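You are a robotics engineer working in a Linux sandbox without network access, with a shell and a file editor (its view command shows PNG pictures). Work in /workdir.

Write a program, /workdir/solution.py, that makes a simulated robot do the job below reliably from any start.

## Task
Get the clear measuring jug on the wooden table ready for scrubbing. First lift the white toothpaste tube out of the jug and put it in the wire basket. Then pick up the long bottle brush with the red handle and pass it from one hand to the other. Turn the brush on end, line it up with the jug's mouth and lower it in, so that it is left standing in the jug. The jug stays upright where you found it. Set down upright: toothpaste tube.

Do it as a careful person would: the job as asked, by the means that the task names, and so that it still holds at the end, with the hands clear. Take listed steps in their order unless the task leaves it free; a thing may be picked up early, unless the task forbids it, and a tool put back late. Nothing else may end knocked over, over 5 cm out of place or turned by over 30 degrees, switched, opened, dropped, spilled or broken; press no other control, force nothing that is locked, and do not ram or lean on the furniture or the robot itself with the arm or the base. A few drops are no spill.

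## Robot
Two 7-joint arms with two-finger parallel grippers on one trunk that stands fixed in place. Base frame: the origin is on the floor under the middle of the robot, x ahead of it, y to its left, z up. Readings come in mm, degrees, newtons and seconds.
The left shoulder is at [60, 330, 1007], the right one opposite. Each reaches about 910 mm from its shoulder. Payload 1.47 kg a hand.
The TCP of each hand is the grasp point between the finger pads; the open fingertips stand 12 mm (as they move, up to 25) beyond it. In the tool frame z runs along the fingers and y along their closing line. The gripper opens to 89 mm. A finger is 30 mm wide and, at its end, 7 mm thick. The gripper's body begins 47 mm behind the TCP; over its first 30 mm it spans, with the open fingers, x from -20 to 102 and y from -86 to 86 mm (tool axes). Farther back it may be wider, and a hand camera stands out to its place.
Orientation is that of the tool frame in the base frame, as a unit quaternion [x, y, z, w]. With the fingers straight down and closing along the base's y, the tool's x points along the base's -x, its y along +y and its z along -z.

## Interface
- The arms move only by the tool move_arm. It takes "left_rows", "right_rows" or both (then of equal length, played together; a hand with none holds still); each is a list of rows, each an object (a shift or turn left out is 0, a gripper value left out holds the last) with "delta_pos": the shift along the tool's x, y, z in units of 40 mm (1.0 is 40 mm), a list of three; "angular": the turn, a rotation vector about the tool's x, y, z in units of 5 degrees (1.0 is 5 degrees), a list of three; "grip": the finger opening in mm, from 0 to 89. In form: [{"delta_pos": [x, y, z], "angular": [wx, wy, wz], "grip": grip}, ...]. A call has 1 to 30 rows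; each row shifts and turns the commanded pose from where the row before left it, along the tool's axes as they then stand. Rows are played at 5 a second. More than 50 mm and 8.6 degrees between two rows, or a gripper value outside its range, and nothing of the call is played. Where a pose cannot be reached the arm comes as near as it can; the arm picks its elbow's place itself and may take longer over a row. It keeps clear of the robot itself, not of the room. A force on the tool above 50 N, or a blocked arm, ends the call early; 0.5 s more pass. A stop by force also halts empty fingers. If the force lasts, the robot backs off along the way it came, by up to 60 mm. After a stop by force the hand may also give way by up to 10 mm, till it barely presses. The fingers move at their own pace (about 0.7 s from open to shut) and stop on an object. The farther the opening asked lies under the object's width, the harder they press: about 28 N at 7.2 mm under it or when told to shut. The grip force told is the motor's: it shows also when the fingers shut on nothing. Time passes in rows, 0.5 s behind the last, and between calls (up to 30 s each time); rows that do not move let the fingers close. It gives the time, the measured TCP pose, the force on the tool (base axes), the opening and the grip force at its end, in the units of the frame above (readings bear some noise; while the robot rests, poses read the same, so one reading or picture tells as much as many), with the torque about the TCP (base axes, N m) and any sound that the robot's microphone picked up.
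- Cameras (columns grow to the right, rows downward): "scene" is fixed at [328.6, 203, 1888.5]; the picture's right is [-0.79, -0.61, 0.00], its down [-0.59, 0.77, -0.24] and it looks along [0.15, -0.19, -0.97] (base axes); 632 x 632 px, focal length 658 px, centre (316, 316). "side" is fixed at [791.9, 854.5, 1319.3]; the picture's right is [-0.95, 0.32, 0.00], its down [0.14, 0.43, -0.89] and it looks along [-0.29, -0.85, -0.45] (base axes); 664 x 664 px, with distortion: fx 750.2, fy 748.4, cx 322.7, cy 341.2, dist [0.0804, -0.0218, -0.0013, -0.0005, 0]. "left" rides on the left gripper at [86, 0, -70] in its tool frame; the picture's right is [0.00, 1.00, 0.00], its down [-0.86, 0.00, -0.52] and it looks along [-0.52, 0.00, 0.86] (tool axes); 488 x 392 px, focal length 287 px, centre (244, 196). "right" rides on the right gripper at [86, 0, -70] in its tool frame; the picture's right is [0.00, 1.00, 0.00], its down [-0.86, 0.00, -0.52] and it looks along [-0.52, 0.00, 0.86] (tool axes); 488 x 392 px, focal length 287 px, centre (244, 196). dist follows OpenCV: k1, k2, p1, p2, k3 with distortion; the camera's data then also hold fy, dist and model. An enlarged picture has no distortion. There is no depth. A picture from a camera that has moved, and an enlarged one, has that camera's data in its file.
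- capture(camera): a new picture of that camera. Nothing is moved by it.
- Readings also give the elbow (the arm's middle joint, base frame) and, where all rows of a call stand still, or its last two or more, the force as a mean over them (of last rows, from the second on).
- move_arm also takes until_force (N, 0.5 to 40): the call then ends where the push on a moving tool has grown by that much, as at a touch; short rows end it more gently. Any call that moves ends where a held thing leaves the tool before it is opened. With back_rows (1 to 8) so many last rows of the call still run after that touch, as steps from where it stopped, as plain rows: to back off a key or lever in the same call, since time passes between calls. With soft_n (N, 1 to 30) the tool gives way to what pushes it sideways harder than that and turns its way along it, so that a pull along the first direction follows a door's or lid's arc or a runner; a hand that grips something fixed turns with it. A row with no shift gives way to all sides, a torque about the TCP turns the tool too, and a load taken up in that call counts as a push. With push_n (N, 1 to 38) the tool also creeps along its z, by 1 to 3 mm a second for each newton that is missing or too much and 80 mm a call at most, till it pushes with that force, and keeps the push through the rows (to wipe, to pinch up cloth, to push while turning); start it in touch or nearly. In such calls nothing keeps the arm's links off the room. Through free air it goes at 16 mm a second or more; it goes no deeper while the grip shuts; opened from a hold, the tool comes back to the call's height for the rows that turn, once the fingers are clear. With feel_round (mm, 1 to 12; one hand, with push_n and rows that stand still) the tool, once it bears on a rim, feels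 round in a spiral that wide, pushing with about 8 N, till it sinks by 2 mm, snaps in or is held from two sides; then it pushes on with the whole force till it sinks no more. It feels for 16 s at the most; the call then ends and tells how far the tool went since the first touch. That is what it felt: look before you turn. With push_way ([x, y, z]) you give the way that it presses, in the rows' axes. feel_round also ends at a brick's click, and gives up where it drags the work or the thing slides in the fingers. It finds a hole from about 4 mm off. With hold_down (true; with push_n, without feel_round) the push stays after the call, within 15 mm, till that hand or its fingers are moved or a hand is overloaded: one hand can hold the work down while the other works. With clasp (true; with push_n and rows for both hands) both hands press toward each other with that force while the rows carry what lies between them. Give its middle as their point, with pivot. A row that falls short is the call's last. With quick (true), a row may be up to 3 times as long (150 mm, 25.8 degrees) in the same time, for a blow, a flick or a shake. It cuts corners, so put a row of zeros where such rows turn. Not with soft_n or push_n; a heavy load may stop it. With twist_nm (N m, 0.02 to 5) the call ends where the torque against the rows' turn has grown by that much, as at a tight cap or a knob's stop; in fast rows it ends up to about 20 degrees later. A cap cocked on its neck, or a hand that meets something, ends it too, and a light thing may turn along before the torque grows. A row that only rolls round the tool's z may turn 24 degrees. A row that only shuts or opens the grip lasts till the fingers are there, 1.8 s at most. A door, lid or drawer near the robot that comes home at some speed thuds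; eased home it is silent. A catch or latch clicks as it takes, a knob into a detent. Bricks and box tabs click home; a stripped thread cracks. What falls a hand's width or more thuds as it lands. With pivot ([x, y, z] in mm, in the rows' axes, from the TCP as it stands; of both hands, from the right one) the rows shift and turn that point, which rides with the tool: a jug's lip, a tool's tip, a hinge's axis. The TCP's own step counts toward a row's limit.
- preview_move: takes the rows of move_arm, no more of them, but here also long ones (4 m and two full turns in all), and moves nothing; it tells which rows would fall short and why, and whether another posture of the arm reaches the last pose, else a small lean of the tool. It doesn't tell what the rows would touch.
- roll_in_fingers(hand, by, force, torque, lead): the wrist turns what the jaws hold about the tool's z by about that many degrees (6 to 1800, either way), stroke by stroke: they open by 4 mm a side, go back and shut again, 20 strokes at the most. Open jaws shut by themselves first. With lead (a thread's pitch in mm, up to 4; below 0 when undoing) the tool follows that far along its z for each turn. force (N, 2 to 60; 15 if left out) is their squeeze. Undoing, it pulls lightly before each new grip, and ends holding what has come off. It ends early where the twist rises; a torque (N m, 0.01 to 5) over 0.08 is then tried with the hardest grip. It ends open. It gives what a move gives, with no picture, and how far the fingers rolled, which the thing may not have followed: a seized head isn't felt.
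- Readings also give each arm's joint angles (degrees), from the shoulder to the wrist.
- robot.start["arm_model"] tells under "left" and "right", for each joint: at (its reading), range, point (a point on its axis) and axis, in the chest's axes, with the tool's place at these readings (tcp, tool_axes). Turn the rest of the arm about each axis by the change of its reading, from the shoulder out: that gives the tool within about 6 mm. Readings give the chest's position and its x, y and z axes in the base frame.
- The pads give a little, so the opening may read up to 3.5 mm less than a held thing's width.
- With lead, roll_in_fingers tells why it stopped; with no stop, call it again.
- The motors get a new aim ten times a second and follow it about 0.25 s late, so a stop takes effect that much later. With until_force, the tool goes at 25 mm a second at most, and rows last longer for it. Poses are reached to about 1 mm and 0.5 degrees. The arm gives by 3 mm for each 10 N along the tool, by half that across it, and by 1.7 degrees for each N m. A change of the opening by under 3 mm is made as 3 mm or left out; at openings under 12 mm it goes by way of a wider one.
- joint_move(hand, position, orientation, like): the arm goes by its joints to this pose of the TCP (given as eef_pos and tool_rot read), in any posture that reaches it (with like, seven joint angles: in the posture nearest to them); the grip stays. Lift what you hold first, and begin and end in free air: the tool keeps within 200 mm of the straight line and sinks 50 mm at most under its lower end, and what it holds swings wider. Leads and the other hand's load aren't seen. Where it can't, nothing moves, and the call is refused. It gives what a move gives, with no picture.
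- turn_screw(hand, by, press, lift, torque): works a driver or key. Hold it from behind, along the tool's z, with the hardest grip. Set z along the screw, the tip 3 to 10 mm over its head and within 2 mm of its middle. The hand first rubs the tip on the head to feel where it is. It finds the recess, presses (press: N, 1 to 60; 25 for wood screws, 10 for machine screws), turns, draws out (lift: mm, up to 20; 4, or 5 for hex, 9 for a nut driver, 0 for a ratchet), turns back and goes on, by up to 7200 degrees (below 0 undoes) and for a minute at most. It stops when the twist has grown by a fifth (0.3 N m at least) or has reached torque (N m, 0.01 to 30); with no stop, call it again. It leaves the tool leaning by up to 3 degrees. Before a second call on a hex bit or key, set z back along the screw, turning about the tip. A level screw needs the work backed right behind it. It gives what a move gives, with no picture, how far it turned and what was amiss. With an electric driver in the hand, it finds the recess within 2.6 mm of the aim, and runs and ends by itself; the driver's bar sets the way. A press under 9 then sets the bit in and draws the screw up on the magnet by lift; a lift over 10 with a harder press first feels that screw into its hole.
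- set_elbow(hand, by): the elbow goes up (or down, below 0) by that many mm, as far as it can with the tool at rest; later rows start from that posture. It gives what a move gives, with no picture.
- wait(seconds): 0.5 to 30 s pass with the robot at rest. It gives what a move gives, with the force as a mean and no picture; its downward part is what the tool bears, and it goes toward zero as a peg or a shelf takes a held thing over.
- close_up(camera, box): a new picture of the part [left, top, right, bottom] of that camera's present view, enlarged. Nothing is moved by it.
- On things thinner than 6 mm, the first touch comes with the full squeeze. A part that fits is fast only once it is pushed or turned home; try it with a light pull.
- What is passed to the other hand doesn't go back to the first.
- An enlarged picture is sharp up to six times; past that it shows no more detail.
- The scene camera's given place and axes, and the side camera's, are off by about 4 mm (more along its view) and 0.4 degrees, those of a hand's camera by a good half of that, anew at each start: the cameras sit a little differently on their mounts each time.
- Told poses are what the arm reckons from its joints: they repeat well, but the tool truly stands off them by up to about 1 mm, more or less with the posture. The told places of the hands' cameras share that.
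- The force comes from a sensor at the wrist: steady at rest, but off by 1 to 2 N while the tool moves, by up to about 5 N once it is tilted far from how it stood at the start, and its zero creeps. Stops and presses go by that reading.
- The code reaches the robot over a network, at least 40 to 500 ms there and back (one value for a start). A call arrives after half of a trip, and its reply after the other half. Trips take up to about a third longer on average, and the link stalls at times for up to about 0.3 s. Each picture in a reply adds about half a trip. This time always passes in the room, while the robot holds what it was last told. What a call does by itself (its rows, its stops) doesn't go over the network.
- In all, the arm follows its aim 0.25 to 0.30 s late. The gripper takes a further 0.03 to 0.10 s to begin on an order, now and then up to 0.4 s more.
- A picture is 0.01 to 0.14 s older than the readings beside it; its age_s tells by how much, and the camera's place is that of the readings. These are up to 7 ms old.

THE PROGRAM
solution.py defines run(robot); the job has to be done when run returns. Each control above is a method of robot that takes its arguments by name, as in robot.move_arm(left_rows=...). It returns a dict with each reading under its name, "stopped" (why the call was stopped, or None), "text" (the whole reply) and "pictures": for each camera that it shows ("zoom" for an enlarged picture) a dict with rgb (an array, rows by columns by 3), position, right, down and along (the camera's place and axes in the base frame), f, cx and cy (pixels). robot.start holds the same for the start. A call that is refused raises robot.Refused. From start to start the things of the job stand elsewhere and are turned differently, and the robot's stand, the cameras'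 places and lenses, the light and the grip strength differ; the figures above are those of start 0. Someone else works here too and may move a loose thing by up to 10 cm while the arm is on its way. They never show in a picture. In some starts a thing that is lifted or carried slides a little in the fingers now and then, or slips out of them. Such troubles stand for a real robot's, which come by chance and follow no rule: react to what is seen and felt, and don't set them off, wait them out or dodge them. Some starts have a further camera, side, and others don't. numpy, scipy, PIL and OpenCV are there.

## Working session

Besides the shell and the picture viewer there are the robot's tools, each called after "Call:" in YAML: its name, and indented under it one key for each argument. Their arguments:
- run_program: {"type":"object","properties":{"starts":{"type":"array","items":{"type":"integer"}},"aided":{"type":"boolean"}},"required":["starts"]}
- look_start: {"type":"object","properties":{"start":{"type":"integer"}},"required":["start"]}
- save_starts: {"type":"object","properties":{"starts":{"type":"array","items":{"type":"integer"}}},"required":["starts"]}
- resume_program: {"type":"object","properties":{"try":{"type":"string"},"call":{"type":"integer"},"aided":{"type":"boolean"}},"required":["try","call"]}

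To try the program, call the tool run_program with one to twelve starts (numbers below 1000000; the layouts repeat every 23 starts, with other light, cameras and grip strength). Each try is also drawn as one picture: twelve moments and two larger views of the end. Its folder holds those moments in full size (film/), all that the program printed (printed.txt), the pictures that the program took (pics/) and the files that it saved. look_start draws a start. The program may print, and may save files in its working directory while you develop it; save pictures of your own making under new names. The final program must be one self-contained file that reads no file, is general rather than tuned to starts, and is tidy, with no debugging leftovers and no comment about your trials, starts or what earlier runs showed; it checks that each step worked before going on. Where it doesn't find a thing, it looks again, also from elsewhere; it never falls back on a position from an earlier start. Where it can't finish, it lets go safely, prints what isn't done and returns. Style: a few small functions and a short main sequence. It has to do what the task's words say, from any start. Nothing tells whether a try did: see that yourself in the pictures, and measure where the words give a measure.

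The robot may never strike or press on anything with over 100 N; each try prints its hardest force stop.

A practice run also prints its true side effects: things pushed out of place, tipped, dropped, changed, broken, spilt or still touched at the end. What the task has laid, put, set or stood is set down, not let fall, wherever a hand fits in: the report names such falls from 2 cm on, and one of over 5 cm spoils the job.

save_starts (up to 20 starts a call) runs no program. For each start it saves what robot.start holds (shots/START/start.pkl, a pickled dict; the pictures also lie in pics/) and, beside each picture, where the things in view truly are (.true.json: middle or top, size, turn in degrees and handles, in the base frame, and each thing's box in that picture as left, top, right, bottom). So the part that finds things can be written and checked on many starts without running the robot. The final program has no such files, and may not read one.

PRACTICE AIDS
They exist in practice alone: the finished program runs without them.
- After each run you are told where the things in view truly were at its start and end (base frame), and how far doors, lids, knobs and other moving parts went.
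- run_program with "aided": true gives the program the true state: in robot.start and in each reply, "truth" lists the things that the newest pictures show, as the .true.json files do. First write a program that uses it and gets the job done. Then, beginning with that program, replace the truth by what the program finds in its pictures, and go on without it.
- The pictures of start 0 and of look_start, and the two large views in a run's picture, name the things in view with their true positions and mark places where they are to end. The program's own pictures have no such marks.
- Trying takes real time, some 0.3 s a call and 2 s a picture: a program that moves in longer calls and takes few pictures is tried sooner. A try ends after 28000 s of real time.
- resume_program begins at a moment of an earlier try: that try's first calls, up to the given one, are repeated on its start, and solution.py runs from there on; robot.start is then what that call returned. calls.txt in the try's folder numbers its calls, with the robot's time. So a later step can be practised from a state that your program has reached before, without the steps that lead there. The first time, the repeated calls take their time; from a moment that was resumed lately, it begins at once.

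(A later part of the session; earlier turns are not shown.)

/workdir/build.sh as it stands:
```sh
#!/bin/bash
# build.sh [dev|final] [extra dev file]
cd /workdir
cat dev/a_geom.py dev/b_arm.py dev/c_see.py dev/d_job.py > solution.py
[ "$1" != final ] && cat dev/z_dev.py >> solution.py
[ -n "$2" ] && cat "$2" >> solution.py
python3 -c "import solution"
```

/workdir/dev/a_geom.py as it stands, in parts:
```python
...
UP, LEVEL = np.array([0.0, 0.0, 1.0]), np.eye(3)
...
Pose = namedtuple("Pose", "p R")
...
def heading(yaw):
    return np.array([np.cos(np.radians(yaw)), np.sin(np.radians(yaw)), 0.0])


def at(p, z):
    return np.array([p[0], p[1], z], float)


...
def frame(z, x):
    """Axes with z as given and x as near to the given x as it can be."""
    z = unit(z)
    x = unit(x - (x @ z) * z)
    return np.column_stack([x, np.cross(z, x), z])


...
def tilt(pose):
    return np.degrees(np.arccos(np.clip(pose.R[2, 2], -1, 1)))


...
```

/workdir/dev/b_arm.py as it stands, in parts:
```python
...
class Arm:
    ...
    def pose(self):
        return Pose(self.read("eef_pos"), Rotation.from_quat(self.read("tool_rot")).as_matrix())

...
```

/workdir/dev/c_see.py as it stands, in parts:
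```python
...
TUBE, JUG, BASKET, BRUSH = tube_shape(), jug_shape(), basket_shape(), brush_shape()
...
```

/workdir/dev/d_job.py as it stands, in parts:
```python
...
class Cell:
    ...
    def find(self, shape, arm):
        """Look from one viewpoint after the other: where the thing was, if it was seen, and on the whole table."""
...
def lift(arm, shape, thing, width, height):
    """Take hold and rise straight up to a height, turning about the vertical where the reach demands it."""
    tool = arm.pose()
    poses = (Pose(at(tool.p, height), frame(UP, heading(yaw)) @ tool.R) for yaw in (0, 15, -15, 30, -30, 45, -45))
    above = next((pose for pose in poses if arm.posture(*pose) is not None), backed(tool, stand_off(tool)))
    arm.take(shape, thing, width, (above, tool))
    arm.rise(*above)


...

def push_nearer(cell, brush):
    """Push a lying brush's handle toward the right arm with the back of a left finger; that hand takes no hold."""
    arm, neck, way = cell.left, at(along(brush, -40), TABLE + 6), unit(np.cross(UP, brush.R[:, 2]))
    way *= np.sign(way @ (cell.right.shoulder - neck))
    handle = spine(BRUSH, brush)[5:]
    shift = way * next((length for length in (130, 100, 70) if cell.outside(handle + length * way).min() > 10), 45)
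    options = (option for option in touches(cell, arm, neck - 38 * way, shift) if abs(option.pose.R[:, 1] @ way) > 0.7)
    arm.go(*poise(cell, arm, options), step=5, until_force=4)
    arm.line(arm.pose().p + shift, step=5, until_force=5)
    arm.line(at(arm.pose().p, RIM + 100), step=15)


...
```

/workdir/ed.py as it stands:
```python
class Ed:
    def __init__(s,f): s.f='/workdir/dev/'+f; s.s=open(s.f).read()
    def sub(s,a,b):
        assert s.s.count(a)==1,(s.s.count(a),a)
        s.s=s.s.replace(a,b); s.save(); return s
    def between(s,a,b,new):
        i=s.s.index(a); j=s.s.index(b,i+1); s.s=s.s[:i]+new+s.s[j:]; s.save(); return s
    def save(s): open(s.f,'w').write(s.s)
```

View /workdir/runs/055_start20/film.png

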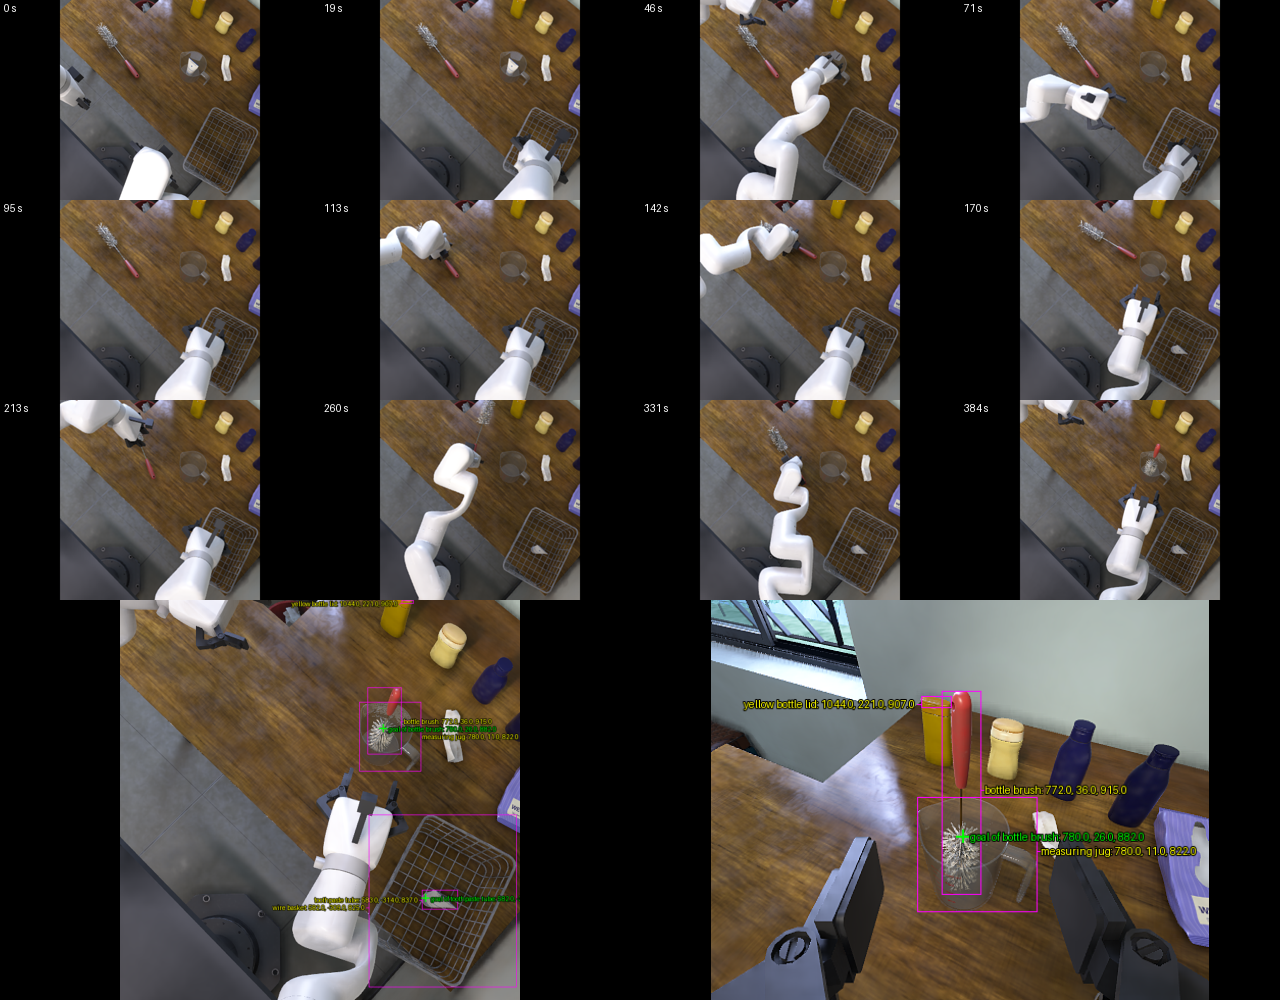

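```bash
cd /workdir; python3 - <<'E'
from ed import Ed
e=Ed('d_job.py')
e.sub("            push_nearer(cell, brush)\n","            push_nearer(cell, cell.find(BRUSH, left))\n")
e.between('    """Take hold and rise straight up to a height','    above = next((pose for pose in poses','''    """Take hold and rise straight up to a height, turning about the vertical where the reach demands it;
    a lying brush would sweep the table, so it is rather taken back the way the hand came."""
    tool, yaws = arm.pose(), (0,) if shape is BRUSH and tilt(thing) > 70 else (0, 15, -15, 30, -30, 45, -45)
    poses = (Pose(at(tool.p, height), frame(UP, heading(yaw)) @ tool.R) for yaw in yaws)
''')
E
sed -n '/^def lift(/,/^def touches/p' dev/d_job.py; ./build.sh dev dev/x8.py; echo ok
```

```text
def lift(arm, shape, thing, width, height):
    """Take hold and rise straight up to a height, turning about the vertical where the reach demands it;
    a lying brush would sweep the table, so it is rather taken back the way the hand came."""
    tool, yaws = arm.pose(), (0,) if shape is BRUSH and tilt(thing) > 70 else (0, 15, -15, 30, -30, 45, -45)
    poses = (Pose(at(tool.p, height), frame(UP, heading(yaw)) @ tool.R) for yaw in yaws)
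    above = next((pose for pose in poses if arm.posture(*pose) is not None), backed(tool, stand_off(tool)))
    arm.take(shape, thing, width, (above, tool))
    arm.rise(*above)


def touches(cell, arm, place, shift):
ok
```

Call:
run_program:
  starts: [3,7,14]
  aided: true

```text
start 3: the program ran to its end; ended at 230 s after 149 calls; force stops 0; side effects: none; picture: runs/056_start3/film.png
truly, at the start (base frame, mm): toothpaste tube middle [730.0, 133.0, 836.0], turned -90.0 degrees; basket top [573.0, -214.0, 755.0], turned -84.0 degrees; bottle brush middle [658.0, 334.0, 782.0], turned -27.0 degrees; measuring jug middle [730.0, 118.0, 822.0], turned -90.0 degrees
truly, at the end (base frame, mm): toothpaste tube middle [610.0, -209.0, 837.0], turned -79.0 degrees; basket top [572.0, -215.0, 755.0], turned -83.0 degrees; bottle brush middle [658.0, 334.0, 782.0], turned -27.0 degrees; measuring jug middle [730.0, 118.0, 822.0], turned -90.0 degrees; wire basket middle [572.0, -215.0, 825.0], turned -83.0 degrees; navy bottle lid middle [995.0, -93.0, 922.0], turned to -0.0 degrees (shut 0.0, open 150.0); wet wipe middle [878.0, -136.0, 759.0], its own corners [[890.0, -117.0, 756.0], [925.0, -95.0, 753.0], [830.0, -183.0, 772.0], [838.0, -195.0, 750.0]], 27% lying open; navy bottle middle [995.0, -93.0, 834.0], turned -86.0 degrees
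truly, parts that move: navy bottle lid turns from 0 (shut) to 150 (open) degrees: -0 at the start, -0 to -0 on the way, -0 at the end; cream bottle lid turns from 0 (shut) to 150 (open) degrees: -0 at the start, -0 to -0 on the way, -0 at the end; yellow bottle lid turns from 0 (shut) to 150 (open) degrees: -0 at the start, -0 to -0 on the way, -0 at the end; navy bottle lid turns from 0 (shut) to 150 (open) degrees: -0 at the start, -0 to -0 on the way, -0 at the end; navy bottle lid turns from 0 (shut) to 150 (open) degrees: -0 at the start, -0 to -0 on the way, -0 at the end
TOPPLED outside [514. -25. 906.]
move_tube: test topple
no grip
DRAW [-16.  58.   0.]
Done.

start 7: the program ran to its end; ended at 210 s after 135 calls; force stops 0; side effects: none; picture: runs/056_start7/film.png
truly, at the start (base frame, mm): toothpaste tube middle [730.0, 130.0, 836.0], turned -90.0 degrees; basket top [573.0, -114.0, 755.0], turned -178.0 degrees; bottle brush middle [569.0, 223.0, 782.0], turned -99.0 degrees; measuring jug middle [730.0, 115.0, 822.0], turned -90.0 degrees; wire basket middle [573.0, -114.0, 825.0], turned -178.0 degrees
truly, at the end (base frame, mm): toothpaste tube middle [576.0, -108.0, 837.0], turned -66.0 degrees; basket top [572.0, -121.0, 755.0], turned -177.0 degrees; bottle brush middle [569.0, 223.0, 782.0], turned -99.0 degrees; measuring jug middle [730.0, 115.0, 822.0], turned -90.0 degrees; wire basket middle [572.0, -121.0, 825.0], turned -177.0 degrees; navy bottle lid middle [995.0, -95.0, 922.0], turned to -0.0 degrees (shut 0.0, open 150.0); wet wipe middle [879.0, -86.0, 759.0], its own corners [[890.0, -67.0, 756.0], [925.0, -44.0, 753.0], [830.0, -133.0, 772.0], [838.0, -145.0, 750.0]], 27% lying open; navy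 bottle lid middle [1013.0, 33.0, 922.0], turned to -0.0 degrees (shut 0.0, open 150.0)
truly, parts that move: navy bottle lid turns from 0 (shut) to 150 (open) degrees: -0 at the start, -0 to -0 on the way, -0 at the end; navy bottle lid turns from 0 (shut) to 150 (open) degrees: -0 at the start, -0 to -0 on the way, -0 at the end; cream bottle lid turns from 0 (shut) to 150 (open) degrees: -0 at the start, -0 to -0 on the way, -0 at the end; yellow bottle lid turns from 0 (shut) to 150 (open) degrees: -0 at the start, -0 to -0 on the way, -0 at the end; navy bottle lid turns from 0 (shut) to 150 (open) degrees: -0 at the start, -0 to -0 on the way, -0 at the end
TOPPLED outside [551.  34. 899.]
move_tube: test topple
move_tube: stopped in row 7 (right hand): the force on the tool changed by as much as was asked; the commanded pose now lies on the row's line, as far along as the tool got
move_tube: stopped in row 10 (right hand): the force on the tool changed by as much as was asked; the commanded pose now lies on the row's line, as far along as the tool got
Done.

start 14: the program ran to its end; ended at 263 s after 184 calls; force stops 0; side effects: none; picture: runs/056_start14/film.png
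truly, at the start (base frame, mm): toothpaste tube middle [730.0, 93.0, 836.0], turned -90.0 degrees; basket top [653.0, -263.0, 755.0], turned 93.0 degrees; bottle brush middle [560.0, 198.0, 782.0], turned 85.0 degrees; measuring jug middle [730.0, 78.0, 822.0], turned -90.0 degrees
truly, at the end (base frame, mm): toothpaste tube middle [625.0, -269.0, 837.0], turned -86.0 degrees; basket top [653.0, -263.0, 755.0], turned 93.0 degrees; bottle brush middle [560.0, 198.0, 782.0], turned 85.0 degrees; measuring jug middle [730.0, 78.0, 822.0], turned -90.0 degrees; wire basket middle [653.0, -263.0, 825.0], turned 93.0 degrees; navy bottle lid middle [995.0, -132.0, 922.0], turned to -0.0 degrees (shut 0.0, open 150.0); fresh wet wipe middle [932.0, -333.0, 775.0], its own corners [[862.0, -383.0, 766.0], [862.0, -383.0, 767.0], [1017.0, -351.0, 776.0], [1017.0, -351.0, 776.0]], 54% lying open; wet wipes pack middle [926.0, -329.0, 768.0]; wet wipe middle [879.0, -86.0, 759.0], its own corners [[890.0, -67.0, 756.0], [925.0, -45.0, 753.0], [830.0, -133.0, 772.0], [838.0, -145.0, 750.0]], 27% lying open; wipe pile middle [935.0, -331.0, 762.0], turned -80.0 degrees; navy bottle middle [995.0, -132.0, 834.0], turned -86.0 degrees
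truly, parts that move: navy bottle lid turns from 0 (shut) to 150 (open) degrees: -0 at the start, -0 to -0 on the way, -0 at the end; navy bottle lid turns from 0 (shut) to 150 (open) degrees: -0 at the start, -0 to -0 on the way, -0 at the end; cream bottle lid turns from 0 (shut) to 150 (open) degrees: -0 at the start, -0 to -0 on the way, -0 at the end; yellow bottle lid turns from 0 (shut) to 150 (open) degrees: -0 at the start, -0 to -0 on the way, -0 at the end; navy bottle lid turns from 0 (shut) to 150 (open) degrees: -0 at the start, -0 to -0 on the way, -0 at the end
TOPPLED inside [ 597. -260.  898.]
move_tube: test topple
grip exists
DRAW [ 0. 60.  0.]
move_tube: the toothpaste tube slipped out of the right hand
Done.
```

```bash
cd /workdir; ./build.sh final; awk 'length>120{print FILENAME": "FNR}' solution.py; python3 -m pyflakes solution.py 2>&1 | head; grep -nE "open\(|pickle|log\(|truth|DEV" solution.py; wc -l solution.py; cp solution.py old/solution_057.py; mkdir -p old/src057; cp dev/[a-d]_*.py old/src057/; cat dev/c_see.py
```

```text
python3.13: No module named pyflakes
357:    r, g, b = cv2.split(np.log(blur(picture["rgb"].astype(np.float32), 0.5) + 10))
360:    detail = np.abs(g - np.log(cv2.medianBlur(picture["rgb"], size)[..., 1] + np.float32(10)))
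791:def put_in_the_open(cell, arm, tube):
811:            put_in_the_open(cell, cell.left, tube)
813:            put_in_the_open(cell, arm, tube)
1037 solution.py

# ---------------------------------------------------------------- vision
# A thing is modelled as groups of marks. A mark is a point on the thing that should show more of one colour
# measure than one or two points beside it. A point is (x, y, z) in the thing's own axes, z being up when it
# stands, plus two steps at right angles to z: one across the line of sight and one toward the camera.

Marks = namedtuple("Marks", "measure contrast weight inner outers")
Shape = namedtuple("Shape", "name middle radius needed marks")
Search = namedtuple("Search", "guess span axes")  # span: three shifts along and three turns about axes

SIDES = np.array([[-1], [1]])
CAMERA_PLAY = 4
RANDOM = np.random.default_rng(0)


def points(x=0, y=0, z=0, across=0, near=0):
    return np.stack(np.broadcast_arrays(x, y, z, across, near, 1.0), -1).reshape(-1, 6).astype(np.float32)


def marks(measure, contrast, weight, place, inner, *outers):
    return Marks(measure, contrast, weight, place(inner), [place(d) for d in outers])


def tube_section(z):
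    """Half the tube's thickness and half its width at a height."""
    return np.interp(z, (60, 100, 140, 160), (18, 11, 2, 0.5)), np.interp(z, (55, 120, 160), (18, 25, 27.5))


def tube_shape():
    """Origin under the cap, the blue crimp along y."""
    height, crimp = np.linspace(15, 150, 9), np.linspace(-22, 22, 5)
    thick, wide = tube_section(height)
    edge = lambda d: points(y=SIDES * (wide - thick), z=height, across=SIDES * (thick + d))
    body = lambda d: edge(d) if d else points(y=SIDES * (wide - thick) / 3, z=height, across=SIDES * thick / 3)
    top = lambda d: points(y=crimp, z=162.5 + d)
    ring = lambda z: points(z=z, across=np.linspace(-8, 8, 3), near=17)
    return Shape("toothpaste tube", 90, 110, 0.55, [
        marks("pale", 0.4, 1.5, edge, -2, 2), marks("pale", 0.4, 2.5, body, 0, 8),
        marks("pale", 0.4, 0.7, top, -12, 12), marks("blue", 0.3, 1.5, top, 0, -9, 9),
        marks("pale", 0.4, 0.7, ring, 4, -5), marks("blue", 0.1, 0.7, ring, 36, 18, 56)])


def jug_shape():
    """Origin in the middle of the foot."""
    turn, height = np.radians(np.arange(0, 360, 12)), np.linspace(20, 130, 6)
    rim = lambda d: points((58.5 + d) * np.cos(turn), (58.5 + d) * np.sin(turn), 144)
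    wall = lambda d: points(z=height, across=SIDES * (50 + height / 16 + d))
    return Shape("jug", 90, 110, 0.4, [
        marks("pale", 0.1, 1.5, rim, 0, -4, 4), marks("blue", 0.2, 1, rim, -5, 5),
        marks("blue", 0.2, 0.5, wall, -2, 2), marks("blue", 0.2, 1, wall, -9, 9)])


def basket_shape():
    """Origin in the middle of the foot, the long side along x."""
    long, short = 28.2 * np.arange(-4, 5), 28.2 * np.arange(-2.5, 3)

    def walls(heights, out=0, aside=0):
        z = np.reshape(heights, (-1, 1, 1))
        end, side = np.interp(z, (3, 38, 147), (136.5, 140.5, 147)), np.interp(z, (3, 111, 147), (96, 105, 106))
        return np.vstack([points(long + aside, SIDES * (side + out), z), points(SIDES * (end + out), short + aside, z)])

    rim = lambda d: walls(147, d, 7)
    hoops = lambda d: walls((3, 38, 75, 111), d, 7)
    ribs = lambda d: walls((20, 92, 130), 0, d)
    floor = lambda d: np.vstack([points(long + d, 57 * SIDES, 3), points(70 * SIDES, short + d, 3)])
    return Shape("basket", 90, 230, 0.25, [
        marks("wire", 0.07, 1.5, rim, 0, -8, 8), marks("wire", 0.07, 1.5, hoops, 0, -6, 6),
        marks("wire", 0.07, 1, ribs, 0, -7, 7), marks("wire", 0.07, 1, floor, 0, -7, 7),
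        marks("mesh", 0.03, 1, rim, -22, 22)])


def brush_shape():
    """Origin in the middle of the handle, the bristles below it."""
    grip, ends = np.linspace(-50, 45, 7), np.array([-1, 1])
    handle = lambda d: points(z=grip, across=SIDES * (np.interp(grip, (-56, -30, 0), (7, 10, 11)) + d))
    end = lambda d: points(z=ends * (55.5 + d), across=3 * SIDES)
    stem = lambda d: points(z=np.linspace(-140, -65, 6), across=d)
    head = lambda d: points(z=np.linspace(-260, -160, 8), across=SIDES * (26 + d))
    return Shape("brush", -100, 190, 0.5, [
        marks("red", 0.3, 1, handle, -2, 2), marks("red", 0.3, 2, handle, -7, 8),
        marks("red", 0.3, 0.5, end, -3, 3), marks("red", 0.3, 0.5, end, -14, 14),
        marks("line", 0.2, 1, stem, 0, -7, 7), marks("busy", 0.1, 2, head, -12, 12)])


TUBE, JUG, BASKET, BRUSH = tube_shape(), jug_shape(), basket_shape(), brush_shape()


def gripped(shape, station):
    """The shape without the marks that fingers hide at that height."""
    groups = [(group, np.abs(group.inner[:, 2] - station) > 28) for group in shape.marks]
    return shape._replace(marks=[group._replace(inner=group.inner[free], outers=[o[free] for o in group.outers])
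                                 for group, free in groups if free.any()])


def measures(picture, pixel):
    """Log-colour images, whose differences depend on neither exposure nor colour cast. pixel: px per mm."""
    blur = lambda image, mm: cv2.GaussianBlur(image, (0, 0), max(0.6, mm * pixel))
    r, g, b = cv2.split(np.log(blur(picture["rgb"].astype(np.float32), 0.5) + 10))
    size = 2 * int(5 * pixel) + 3
    wire = cv2.morphologyEx(2 * b - r, cv2.MORPH_TOPHAT, np.ones((size, size), np.uint8))
    detail = np.abs(g - np.log(cv2.medianBlur(picture["rgb"], size)[..., 1] + np.float32(10)))
    return {"pale": b, "blue": b - r, "red": r - g + 0.4 * (b - g),
            "line": blur(detail, 1), "busy": blur(np.minimum(detail, 0.4), 4),
            "wire": blur(wire, 1.5), "mesh": blur(np.minimum(wire, 0.5), 9)}


def lens(picture):
    """Matrix that takes an offset from the camera to pixel coordinates."""
    K = np.array([[picture["f"], 0, picture["cx"] - 0.5], [0, picture["f"], picture["cy"] - 0.5], [0, 0, 1]])
    return K @ np.array([picture["right"], picture["down"], picture["along"]])


def agreement(shape, picture, images, p, R):
    """How well the picture bears out each of many poses: about 0 for chance, 1 at best."""
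    (x, y, z), sight = R.transpose(2, 0, 1), p - picture["position"]
    across = unit(np.cross(z, sight))
    y = np.where(np.sum(y * across, 1, keepdims=True) < 0, -y, y)
    view = (lens(picture) @ np.dstack([x, y, z, across, np.cross(z, across), sight])).astype(np.float32)

    def sample(measure, places):
        u, v, depth = (view[:, i] @ places.T for i in range(3))
        depth = np.maximum(depth, 1)
        return cv2.remap(images[measure], u / depth, v / depth, cv2.INTER_LINEAR, borderValue=np.nan)

    total = 0
    for group in shape.marks:
        excess = sample(group.measure, group.inner) - np.max([sample(group.measure, o) for o in group.outers], 0)
        evidence = np.nan_to_num(np.tanh(excess / group.contrast))
        total += group.weight * np.maximum(evidence, -0.25 if len(group.outers) == 2 else -1).mean(1)
    return total / sum(group.weight for group in shape.marks)


def fit(shape, pictures, search):
    """The pose within the search that agrees best with the pictures, and that agreement."""
    guess, span, axes = search.guess, np.array(search.span, float), search.axes
    ranges = [max(np.linalg.norm(along(guess, shape.middle) - picture["position"]), 80) for picture in pictures]
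    views = [(picture, measures(picture, picture["f"] / far)) for picture, far in zip(pictures, ranges)]
    count = int(np.clip(np.prod(1 + span / (3, 3, 3, 8, 8, 8)), 3000, 400000))
    span = np.r_[span, np.full(3, CAMERA_PLAY * (len(pictures) - 1))]  # two cameras are never quite agreed

    def poses(trials, share=0):
        turns = Rotation.from_euler("xyz", trials[:, 3:6], degrees=True).as_matrix()
        return guess.p + trials[:, :3] @ axes.T + share * trials[:, 6:], axes @ turns @ (axes.T @ guess.R)

    def rate(trials):
        return np.concatenate([
            np.mean([agreement(shape, *view, *poses(part, share)) for view, share in zip(views, (1, -1))], 0)
            for part in np.array_split(trials, len(trials) // 5000 + 1)])

    trials = RANDOM.uniform(-span, span, (count, 9))
    scores = rate(trials)
    for keep, spread in zip((150, 90, 50, 25, 12, 6, 3, 2, 1), (12, 9, 6, 4, 3, 2, 1.5, 1, 0.5)):
        parents = trials[np.argsort(-scores)[:keep]]
        steps = RANDOM.normal(size=(keep, 6000 // (keep + 8), 9)) * np.minimum(spread, span / 2)
        steps *= RANDOM.uniform(0.1, 1, steps.shape)
        steps[:, 0] = 0
        children = np.clip(parents[:, None] + steps, -span, span)
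        rated = rate(children.reshape(-1, 9)).reshape(keep, -1)
        trials, scores = children[np.arange(keep), rated.argmax(1)], rated.max(1)
    p, R = poses(trials)
    return Pose(p[0], R[0]), scores[0]


def enlarged(robot, camera, picture, centre, radius):
    """A close-up of a ball round centre, or the picture as it is where that would gain little."""
    u, v, depth = lens(picture) @ (centre - picture["position"])
    height, width = picture["rgb"].shape[:2]
    half = max(radius * picture["f"] / max(depth, 1), 50)
    if depth < 1 or not (0 < u / depth < width and 0 < v / depth < height) or 2.4 * half > height:
        return picture
    left, top = np.clip(u / depth - half, 0, width - 2 * half), np.clip(v / depth - half, 0, height - 2 * half)
    box = [int(edge) for edge in (left, top, left + 2 * half, top + 2 * half)]
    return robot.close_up(camera=camera, box=box)["pictures"]["zoom"]


def spot(robot, shape, cameras, searches):
    """The best pose for a thing in new pictures, and its agreement with them. The likeliest search is first."""
    pictures = [robot.capture(camera=camera)["pictures"][camera] for camera in cameras]
    best, leeway = -1, [shape.radius / 6] * 2 + [10] * 4
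    for search in searches:
        pose, score = fit(shape, pictures, search) if best < 0.85 else (None, best)
        if score > best + 0.05:
            best, closer = score, Search(pose, np.minimum(search.span, leeway), search.axes)
    middle = along(closer.guess, shape.middle)
    return fit(shape, [enlarged(robot, *view, middle, shape.radius) for view in zip(cameras, pictures)], closer)
```

Call:
run_program:
  starts: [283,284,285,286,287,288,289,290,291,292,293,294]

```text
start 283: the program ran to its end; ended at 186 s after 94 calls; force stops 0; side effects: none; picture: runs/057_start283/film.png
truly, at the start (base frame, mm): toothpaste tube middle [730.0, 130.0, 836.0], turned -90.0 degrees; basket top [573.0, -114.0, 755.0], turned -178.0 degrees; bottle brush middle [569.0, 223.0, 782.0], turned -99.0 degrees; measuring jug middle [730.0, 115.0, 822.0], turned -90.0 degrees; wire basket middle [573.0, -114.0, 825.0], turned -178.0 degrees
truly, at the end (base frame, mm): toothpaste tube middle [575.0, -114.0, 837.0], turned -66.0 degrees; basket top [573.0, -114.0, 755.0], turned -178.0 degrees; bottle brush middle [730.0, 133.0, 915.0], turned -37.0 degrees; measuring jug middle [730.0, 115.0, 822.0], turned -90.0 degrees; wire basket middle [573.0, -114.0, 825.0], turned -178.0 degrees; yellow bottle lid middle [994.0, 326.0, 907.0], turned to -0.0 degrees (shut 0.0, open 150.0)
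truly, parts that move: navy bottle lid turns from 0 (shut) to 150 (open) degrees: -0 at the start, -0 to -0 on the way, -0 at the end; navy bottle lid turns from 0 (shut) to 150 (open) degrees: -0 at the start, -0 to -0 on the way, -0 at the end; yellow bottle lid turns from 0 (shut) to 150 (open) degrees: -0 at the start, -0 to -0 on the way, -0 at the end; cream bottle lid turns from 0 (shut) to 150 (open) degrees: -0 at the start, -0 to -0 on the way, -0 at the end; navy bottle lid turns from 0 (shut) to 150 (open) degrees: -0 at the start, -0 to -0 on the way, -0 at the end
Done.

start 284: the program ran to its end; ended at 190 s after 119 calls; force stops 0; side effects: none; picture: runs/057_start284/film.png
truly, at the start (base frame, mm): toothpaste tube middle [730.0, 2.0, 836.0], turned -90.0 degrees; basket top [506.0, -266.0, 755.0], turned 94.0 degrees; bottle brush middle [475.0, 255.0, 782.0], turned -100.0 degrees; measuring jug middle [730.0, -13.0, 822.0], turned -90.0 degrees; wire basket middle [506.0, -266.0, 825.0], turned 94.0 degrees
truly, at the end (base frame, mm): toothpaste tube middle [554.0, -267.0, 837.0], turned -82.0 degrees; basket top [506.0, -266.0, 755.0], turned 94.0 degrees; bottle brush middle [727.0, 5.0, 915.0], turned -46.0 degrees; measuring jug middle [730.0, -13.0, 822.0], turned -90.0 degrees; wire basket middle [506.0, -266.0, 825.0], turned 94.0 degrees; yellow bottle lid middle [994.0, 197.0, 907.0], turned to -0.0 degrees (shut 0.0, open 150.0)
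truly, parts that move: navy bottle lid turns from 0 (shut) to 150 (open) degrees: -0 at the start, -0 to -0 on the way, -0 at the end; navy bottle lid turns from 0 (shut) to 150 (open) degrees: -0 at the start, -0 to -0 on the way, -0 at the end; cream bottle lid turns from 0 (shut) to 150 (open) degrees: -0 at the start, -0 to -0 on the way, -0 at the end; yellow bottle lid turns from 0 (shut) to 150 (open) degrees: -0 at the start, -0 to -0 on the way, -0 at the end; navy bottle lid turns from 0 (shut) to 150 (open) degrees: -0 at the start, -0 to -0 on the way, -0 at the end
move_tube: the toothpaste tube slipped out of the right hand
Done.

start 285: the program ran to its end; ended at 184 s after 126 calls; force stops 0; side effects: none; picture: runs/057_start285/film.png
truly, at the start (base frame, mm): toothpaste tube middle [780.0, 71.0, 836.0], turned -90.0 degrees; basket top [620.0, -336.0, 755.0], turned -107.0 degrees; bottle brush middle [620.0, 190.0, 782.0], turned 89.0 degrees; measuring jug middle [780.0, 56.0, 822.0], turned -90.0 degrees
truly, at the end (base frame, mm): toothpaste tube middle [644.0, -343.0, 837.0], turned -91.0 degrees; basket top [620.0, -336.0, 755.0], turned -107.0 degrees; bottle brush middle [774.0, 74.0, 915.0], turned -41.0 degrees; measuring jug middle [780.0, 56.0, 822.0], turned -90.0 degrees; wire basket middle [620.0, -336.0, 825.0], turned -107.0 degrees; yellow bottle lid middle [1044.0, 266.0, 907.0], turned to -0.0 degrees (shut 0.0, open 150.0)
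truly, parts that move: navy bottle lid turns from 0 (shut) to 150 (open) degrees: -0 at the start, -0 to -0 on the way, -0 at the end; navy bottle lid turns from 0 (shut) to 150 (open) degrees: -0 at the start, -0 to -0 on the way, -0 at the end; cream bottle lid turns from 0 (shut) to 150 (open) degrees: -0 at the start, -0 to -0 on the way, -0 at the end; yellow bottle lid turns from 0 (shut) to 150 (open) degrees: -0 at the start, -0 to -0 on the way, -0 at the end; navy bottle lid turns from 0 (shut) to 150 (open) degrees: -0 at the start, -0 to -0 on the way, -0 at the end
move_tube: the toothpaste tube slipped out of the right hand
Done.

start 286: the program ran to its end; ended at 197 s after 126 calls; force stops 0; side effects: none; picture: runs/057_start286/film.png
truly, at the start (base frame, mm): toothpaste tube middle [730.0, 74.0, 836.0], turned -90.0 degrees; basket top [509.0, -226.0, 755.0], turned 82.0 degrees; bottle brush middle [466.0, 155.0, 782.0], turned -94.0 degrees; measuring jug middle [730.0, 59.0, 822.0], turned -90.0 degrees; wire basket middle [509.0, -226.0, 825.0], turned 82.0 degrees
truly, at the end (base frame, mm): toothpaste tube middle [563.0, -220.0, 837.0], turned -79.0 degrees; basket top [509.0, -226.0, 755.0], turned 82.0 degrees; bottle brush middle [733.0, 81.0, 915.0], turned -135.0 degrees; measuring jug middle [733.0, 62.0, 822.0], turned -94.0 degrees; wire basket middle [509.0, -226.0, 825.0], turned 82.0 degrees; yellow bottle lid middle [994.0, 270.0, 907.0], turned to -0.0 degrees (shut 0.0, open 150.0)
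truly, parts that move: cream bottle lid turns from 0 (shut) to 150 (open) degrees: -0 at the start, -0 to -0 on the way, -0 at the end; yellow bottle lid turns from 0 (shut) to 150 (open) degrees: -0 at the start, -0 to -0 on the way, -0 at the end; navy bottle lid turns from 0 (shut) to 150 (open) degrees: -0 at the start, -0 to -0 on the way, -0 at the end; navy bottle lid turns from 0 (shut) to 150 (open) degrees: -0 at the start, -0 to -0 on the way, -0 at the end; navy bottle lid turns from 0 (shut) to 150 (open) degrees: -0 at the start, -0 to -0 on the way, -0 at the end
move_brush: the brush slipped out of the right hand
Done.

start 287: the program ran to its end; ended at 474 s after 314 calls; force stops 0; side effects: none; picture: runs/057_start287/film.png
truly, at the start (base frame, mm): toothpaste tube middle [730.0, 9.0, 836.0], turned -90.0 degrees; basket top [583.0, -437.0, 755.0], turned 157.0 degrees; bottle brush middle [524.0, 228.0, 782.0], turned 48.0 degrees; measuring jug middle [730.0, -6.0, 822.0], turned -90.0 degrees
truly, at the end (base frame, mm): toothpaste tube middle [589.0, -437.0, 837.0], turned -102.0 degrees; basket top [583.0, -438.0, 755.0], turned 157.0 degrees; bottle brush middle [727.0, 9.0, 915.0], turned -21.0 degrees; measuring jug middle [730.0, -6.0, 822.0], turned -90.0 degrees; yellow bottle lid middle [994.0, 204.0, 907.0], turned to -0.0 degrees (shut 0.0, open 150.0)
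truly, parts that move: navy bottle lid turns from 0 (shut) to 150 (open) degrees: -0 at the start, -0 to -0 on the way, -0 at the end; navy bottle lid turns from 0 (shut) to 150 (open) degrees: -0 at the start, -0 to -0 on the way, -0 at the end; cream bottle lid turns from 0 (shut) to 150 (open) degrees: -0 at the start, -0 to -0 on the way, -0 at the end; yellow bottle lid turns from 0 (shut) to 150 (open) degrees: -0 at the start, -0 to -0 on the way, -0 at the end; navy bottle lid turns from 0 (shut) to 150 (open) degrees: -0 at the start, -0 to -0 on the way, -0 at the end
move_tube: the toothpaste tube slipped out of the right hand
move_tube: the toothpaste tube slipped out of the right hand
move_tube: the toothpaste tube slipped out of the right hand
move_brush: the brush slipped out of the left hand
move_brush: the brush was not seen where it had been
move_brush: the brush slipped out of the left hand
Done.

start 288: the program ran to its end; ended at 158 s after 96 calls; force stops 0; side effects: none; picture: runs/057_start288/film.png
truly, at the start (base frame, mm): toothpaste tube middle [730.0, 93.0, 836.0], turned -90.0 degrees; basket top [572.0, -363.0, 755.0], turned -38.0 degrees; bottle brush middle [575.0, 143.0, 782.0], turned -88.0 degrees; measuring jug middle [730.0, 78.0, 822.0], turned -90.0 degrees
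truly, at the end (base frame, mm): toothpaste tube middle [574.0, -352.0, 837.0], turned -93.0 degrees; basket top [572.0, -363.0, 755.0], turned -38.0 degrees; bottle brush middle [729.0, 99.0, 915.0], turned -39.0 degrees; measuring jug middle [730.0, 78.0, 822.0], turned -90.0 degrees; yellow bottle lid middle [994.0, 289.0, 907.0], turned to -0.0 degrees (shut 0.0, open 150.0)
truly, parts that move: navy bottle lid turns from 0 (shut) to 150 (open) degrees: -0 at the start, -0 to -0 on the way, -0 at the end; navy bottle lid turns from 0 (shut) to 150 (open) degrees: -0 at the start, -0 to -0 on the way, -0 at the end; cream bottle lid turns from 0 (shut) to 150 (open) degrees: -0 at the start, -0 to -0 on the way, -0 at the end; yellow bottle lid turns from 0 (shut) to 150 (open) degrees: -0 at the start, -0 to -0 on the way, -0 at the end; navy bottle lid turns from 0 (shut) to 150 (open) degrees: -0 at the start, -0 to -0 on the way, -0 at the end
Done.

start 289: the program ran to its end; ended at 159 s after 93 calls; force stops 0; side effects: none; picture: runs/057_start289/film.png
truly, at the start (base frame, mm): toothpaste tube middle [730.0, 185.0, 836.0], turned -90.0 degrees; basket top [535.0, -164.0, 755.0], turned -126.0 degrees; bottle brush middle [592.0, 326.0, 782.0], turned -177.0 degrees; measuring jug middle [730.0, 170.0, 822.0], turned -90.0 degrees; wire basket middle [535.0, -164.0, 825.0], turned -126.0 degrees
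truly, at the end (base frame, mm): toothpaste tube middle [541.0, -173.0, 837.0], turned -71.0 degrees; basket top [535.0, -164.0, 755.0], turned -126.0 degrees; bottle brush middle [725.0, 191.0, 916.0], turned -34.0 degrees; measuring jug middle [730.0, 170.0, 822.0], turned -90.0 degrees; wire basket middle [535.0, -164.0, 825.0], turned -126.0 degrees; yellow bottle lid middle [994.0, 381.0, 907.0], turned to -0.0 degrees (shut 0.0, open 150.0)
truly, parts that move: navy bottle lid turns from 0 (shut) to 150 (open) degrees: -0 at the start, -0 to -0 on the way, -0 at the end; navy bottle lid turns from 0 (shut) to 150 (open) degrees: -0 at the start, -0 to -0 on the way, -0 at the end; cream bottle lid turns from 0 (shut) to 150 (open) degrees: -0 at the start, -0 to -0 on the way, -0 at the end; yellow bottle lid turns from 0 (shut) to 150 (open) degrees: -0 at the start, -0 to -0 on the way, -0 at the end; navy bottle lid turns from 0 (shut) to 150 (open) degrees: -0 at the start, -0 to -0 on the way, -0 at the end
Done.

start 290: the program ran to its end; ended at 152 s after 92 calls; force stops 0; side effects: none; picture: runs/057_start290/film.png
truly, at the start (base frame, mm): toothpaste tube middle [730.0, 93.0, 836.0], turned -90.0 degrees; basket top [653.0, -263.0, 755.0], turned 93.0 degrees; bottle brush middle [560.0, 198.0, 782.0], turned 85.0 degrees; measuring jug middle [730.0, 78.0, 822.0], turned -90.0 degrees; wire basket middle [653.0, -263.0, 825.0], turned 93.0 degrees
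truly, at the end (base frame, mm): toothpaste tube middle [619.0, -266.0, 837.0], turned -83.0 degrees; basket top [653.0, -263.0, 755.0], turned 93.0 degrees; bottle brush middle [725.0, 102.0, 915.0], turned -39.0 degrees; measuring jug middle [730.0, 78.0, 822.0], turned -90.0 degrees; wire basket middle [653.0, -263.0, 825.0], turned 93.0 degrees; yellow bottle lid middle [994.0, 289.0, 907.0], turned to -0.0 degrees (shut 0.0, open 150.0)
truly, parts that move: navy bottle lid turns from 0 (shut) to 150 (open) degrees: -0 at the start, -0 to -0 on the way, -0 at the end; navy bottle lid turns from 0 (shut) to 150 (open) degrees: -0 at the start, -0 to -0 on the way, -0 at the end; cream bottle lid turns from 0 (shut) to 150 (open) degrees: -0 at the start, -0 to -0 on the way, -0 at the end; yellow bottle lid turns from 0 (shut) to 150 (open) degrees: -0 at the start, -0 to -0 on the way, -0 at the end; navy bottle lid turns from 0 (shut) to 150 (open) degrees: -0 at the start, -0 to -0 on the way, -0 at the end
Done.

start 291: the program ran to its end; ended at 166 s after 96 calls; force stops 0; side effects: none; picture: runs/057_start291/film.png
truly, at the start (base frame, mm): toothpaste tube middle [730.0, 58.0, 836.0], turned -90.0 degrees; basket top [551.0, -227.0, 755.0], turned -1.0 degrees; bottle brush middle [683.0, 281.0, 782.0], turned -10.0 degrees; measuring jug middle [730.0, 43.0, 822.0], turned -90.0 degrees; wire basket middle [551.0, -227.0, 825.0], turned -1.0 degrees
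truly, at the end (base frame, mm): toothpaste tube middle [563.0, -214.0, 837.0], turned -76.0 degrees; basket top [551.0, -227.0, 755.0], turned -2.0 degrees; bottle brush middle [727.0, 62.0, 915.0], turned -42.0 degrees; measuring jug middle [730.0, 43.0, 822.0], turned -90.0 degrees; wire basket middle [551.0, -227.0, 825.0], turned -2.0 degrees; yellow bottle lid middle [994.0, 254.0, 907.0], turned to -0.0 degrees (shut 0.0, open 150.0)
truly, parts that move: yellow bottle lid turns from 0 (shut) to 150 (open) degrees: -0 at the start, -0 to -0 on the way, -0 at the end; navy bottle lid turns from 0 (shut) to 150 (open) degrees: -0 at the start, -0 to -0 on the way, -0 at the end; navy bottle lid turns from 0 (shut) to 150 (open) degrees: -0 at the start, -0 to -0 on the way, -0 at the end; cream bottle lid turns from 0 (shut) to 150 (open) degrees: -0 at the start, -0 to -0 on the way, -0 at the end; navy bottle lid turns from 0 (shut) to 150 (open) degrees: -0 at the start, -0 to -0 on the way, -0 at the end
Done.

start 292: the program ran to its end; ended at 206 s after 128 calls; force stops 0; side effects: none; picture: runs/057_start292/film.png
truly, at the start (base frame, mm): toothpaste tube middle [730.0, 32.0, 836.0], turned -90.0 degrees; basket top [601.0, -350.0, 755.0], turned 179.0 degrees; bottle brush middle [622.0, 354.0, 782.0], turned 81.0 degrees; measuring jug middle [730.0, 17.0, 822.0], turned -90.0 degrees
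truly, at the end (base frame, mm): toothpaste tube middle [624.0, -350.0, 837.0], turned -92.0 degrees; basket top [601.0, -350.0, 755.0], turned 179.0 degrees; bottle brush middle [727.0, 45.0, 915.0], turned -43.0 degrees; measuring jug middle [730.0, 17.0, 822.0], turned -90.0 degrees; wire basket middle [601.0, -350.0, 825.0], turned 179.0 degrees; yellow bottle lid middle [994.0, 227.0, 907.0], turned to -0.0 degrees (shut 0.0, open 150.0)
truly, parts that move: navy bottle lid turns from 0 (shut) to 150 (open) degrees: -0 at the start, -0 to -0 on the way, -0 at the end; navy bottle lid turns from 0 (shut) to 150 (open) degrees: -0 at the start, -0 to -0 on the way, -0 at the end; cream bottle lid turns from 0 (shut) to 150 (open) degrees: -0 at the start, -0 to -0 on the way, -0 at the end; yellow bottle lid turns from 0 (shut) to 150 (open) degrees: -0 at the start, -0 to -0 on the way, -0 at the end; navy bottle lid turns from 0 (shut) to 150 (open) degrees: -0 at the start, -0 to -0 on the way, -0 at the end
move_brush: the brush slipped out of the left hand
move_brush: the brush was not seen where it had been
Done.

start 293: the program ran to its end; ended at 170 s after 93 calls; force stops 0; side effects: none; picture: runs/057_start293/film.png
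truly, at the start (base frame, mm): toothpaste tube middle [780.0, -13.0, 836.0], turned -90.0 degrees; basket top [650.0, -402.0, 755.0], turned 8.0 degrees; bottle brush middle [677.0, 269.0, 782.0], turned 27.0 degrees; measuring jug middle [780.0, -28.0, 822.0], turned -90.0 degrees
truly, at the end (base frame, mm): toothpaste tube middle [652.0, -405.0, 837.0], turned -96.0 degrees; basket top [650.0, -402.0, 755.0], turned 8.0 degrees; bottle brush middle [773.0, -5.0, 915.0], turned -48.0 degrees; measuring jug middle [780.0, -28.0, 822.0], turned -90.0 degrees; wire basket middle [650.0, -402.0, 825.0], turned 8.0 degrees; yellow bottle lid middle [1044.0, 182.0, 907.0], turned to -0.0 degrees (shut 0.0, open 150.0)
truly, parts that move: navy bottle lid turns from 0 (shut) to 150 (open) degrees: -0 at the start, -0 to -0 on the way, -0 at the end; navy bottle lid turns from 0 (shut) to 150 (open) degrees: -0 at the start, -0 to -0 on the way, -0 at the end; cream bottle lid turns from 0 (shut) to 150 (open) degrees: -0 at the start, -0 to -0 on the way, -0 at the end; yellow bottle lid turns from 0 (shut) to 150 (open) degrees: -0 at the start, -0 to -0 on the way, -0 at the end; navy bottle lid turns from 0 (shut) to 150 (open) degrees: -0 at the start, -0 to -0 on the way, -0 at the end
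Done.

start 294: the program ran to its end; ended at 164 s after 97 calls; force stops 0; side effects: none; picture: runs/057_start294/film.png
truly, at the start (base frame, mm): toothpaste tube middle [730.0, 123.0, 836.0], turned -90.0 degrees; basket top [577.0, -270.0, 755.0], turned 116.0 degrees; bottle brush middle [590.0, 357.0, 782.0], turned 81.0 degrees; measuring jug middle [730.0, 108.0, 822.0], turned -90.0 degrees
truly, at the end (base frame, mm): toothpaste tube middle [604.0, -258.0, 837.0], turned -83.0 degrees; basket top [577.0, -270.0, 755.0], turned 116.0 degrees; bottle brush middle [724.0, 126.0, 915.0], turned -39.0 degrees; measuring jug middle [730.0, 108.0, 822.0], turned -90.0 degrees; wire basket middle [577.0, -270.0, 825.0], turned 116.0 degrees; yellow bottle lid middle [994.0, 318.0, 907.0], turned to -0.0 degrees (shut 0.0, open 150.0)
truly, parts that move: navy bottle lid turns from 0 (shut) to 150 (open) degrees: -0 at the start, -0 to -0 on the way, -0 at the end; navy bottle lid turns from 0 (shut) to 150 (open) degrees: -0 at the start, -0 to -0 on the way, -0 at the end; cream bottle lid turns from 0 (shut) to 150 (open) degrees: -0 at the start, -0 to -0 on the way, -0 at the end; yellow bottle lid turns from 0 (shut) to 150 (open) degrees: -0 at the start, -0 to -0 on the way, -0 at the end; navy bottle lid turns from 0 (shut) to 150 (open) degrees: -0 at the start, -0 to -0 on the way, -0 at the end
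Done.
```

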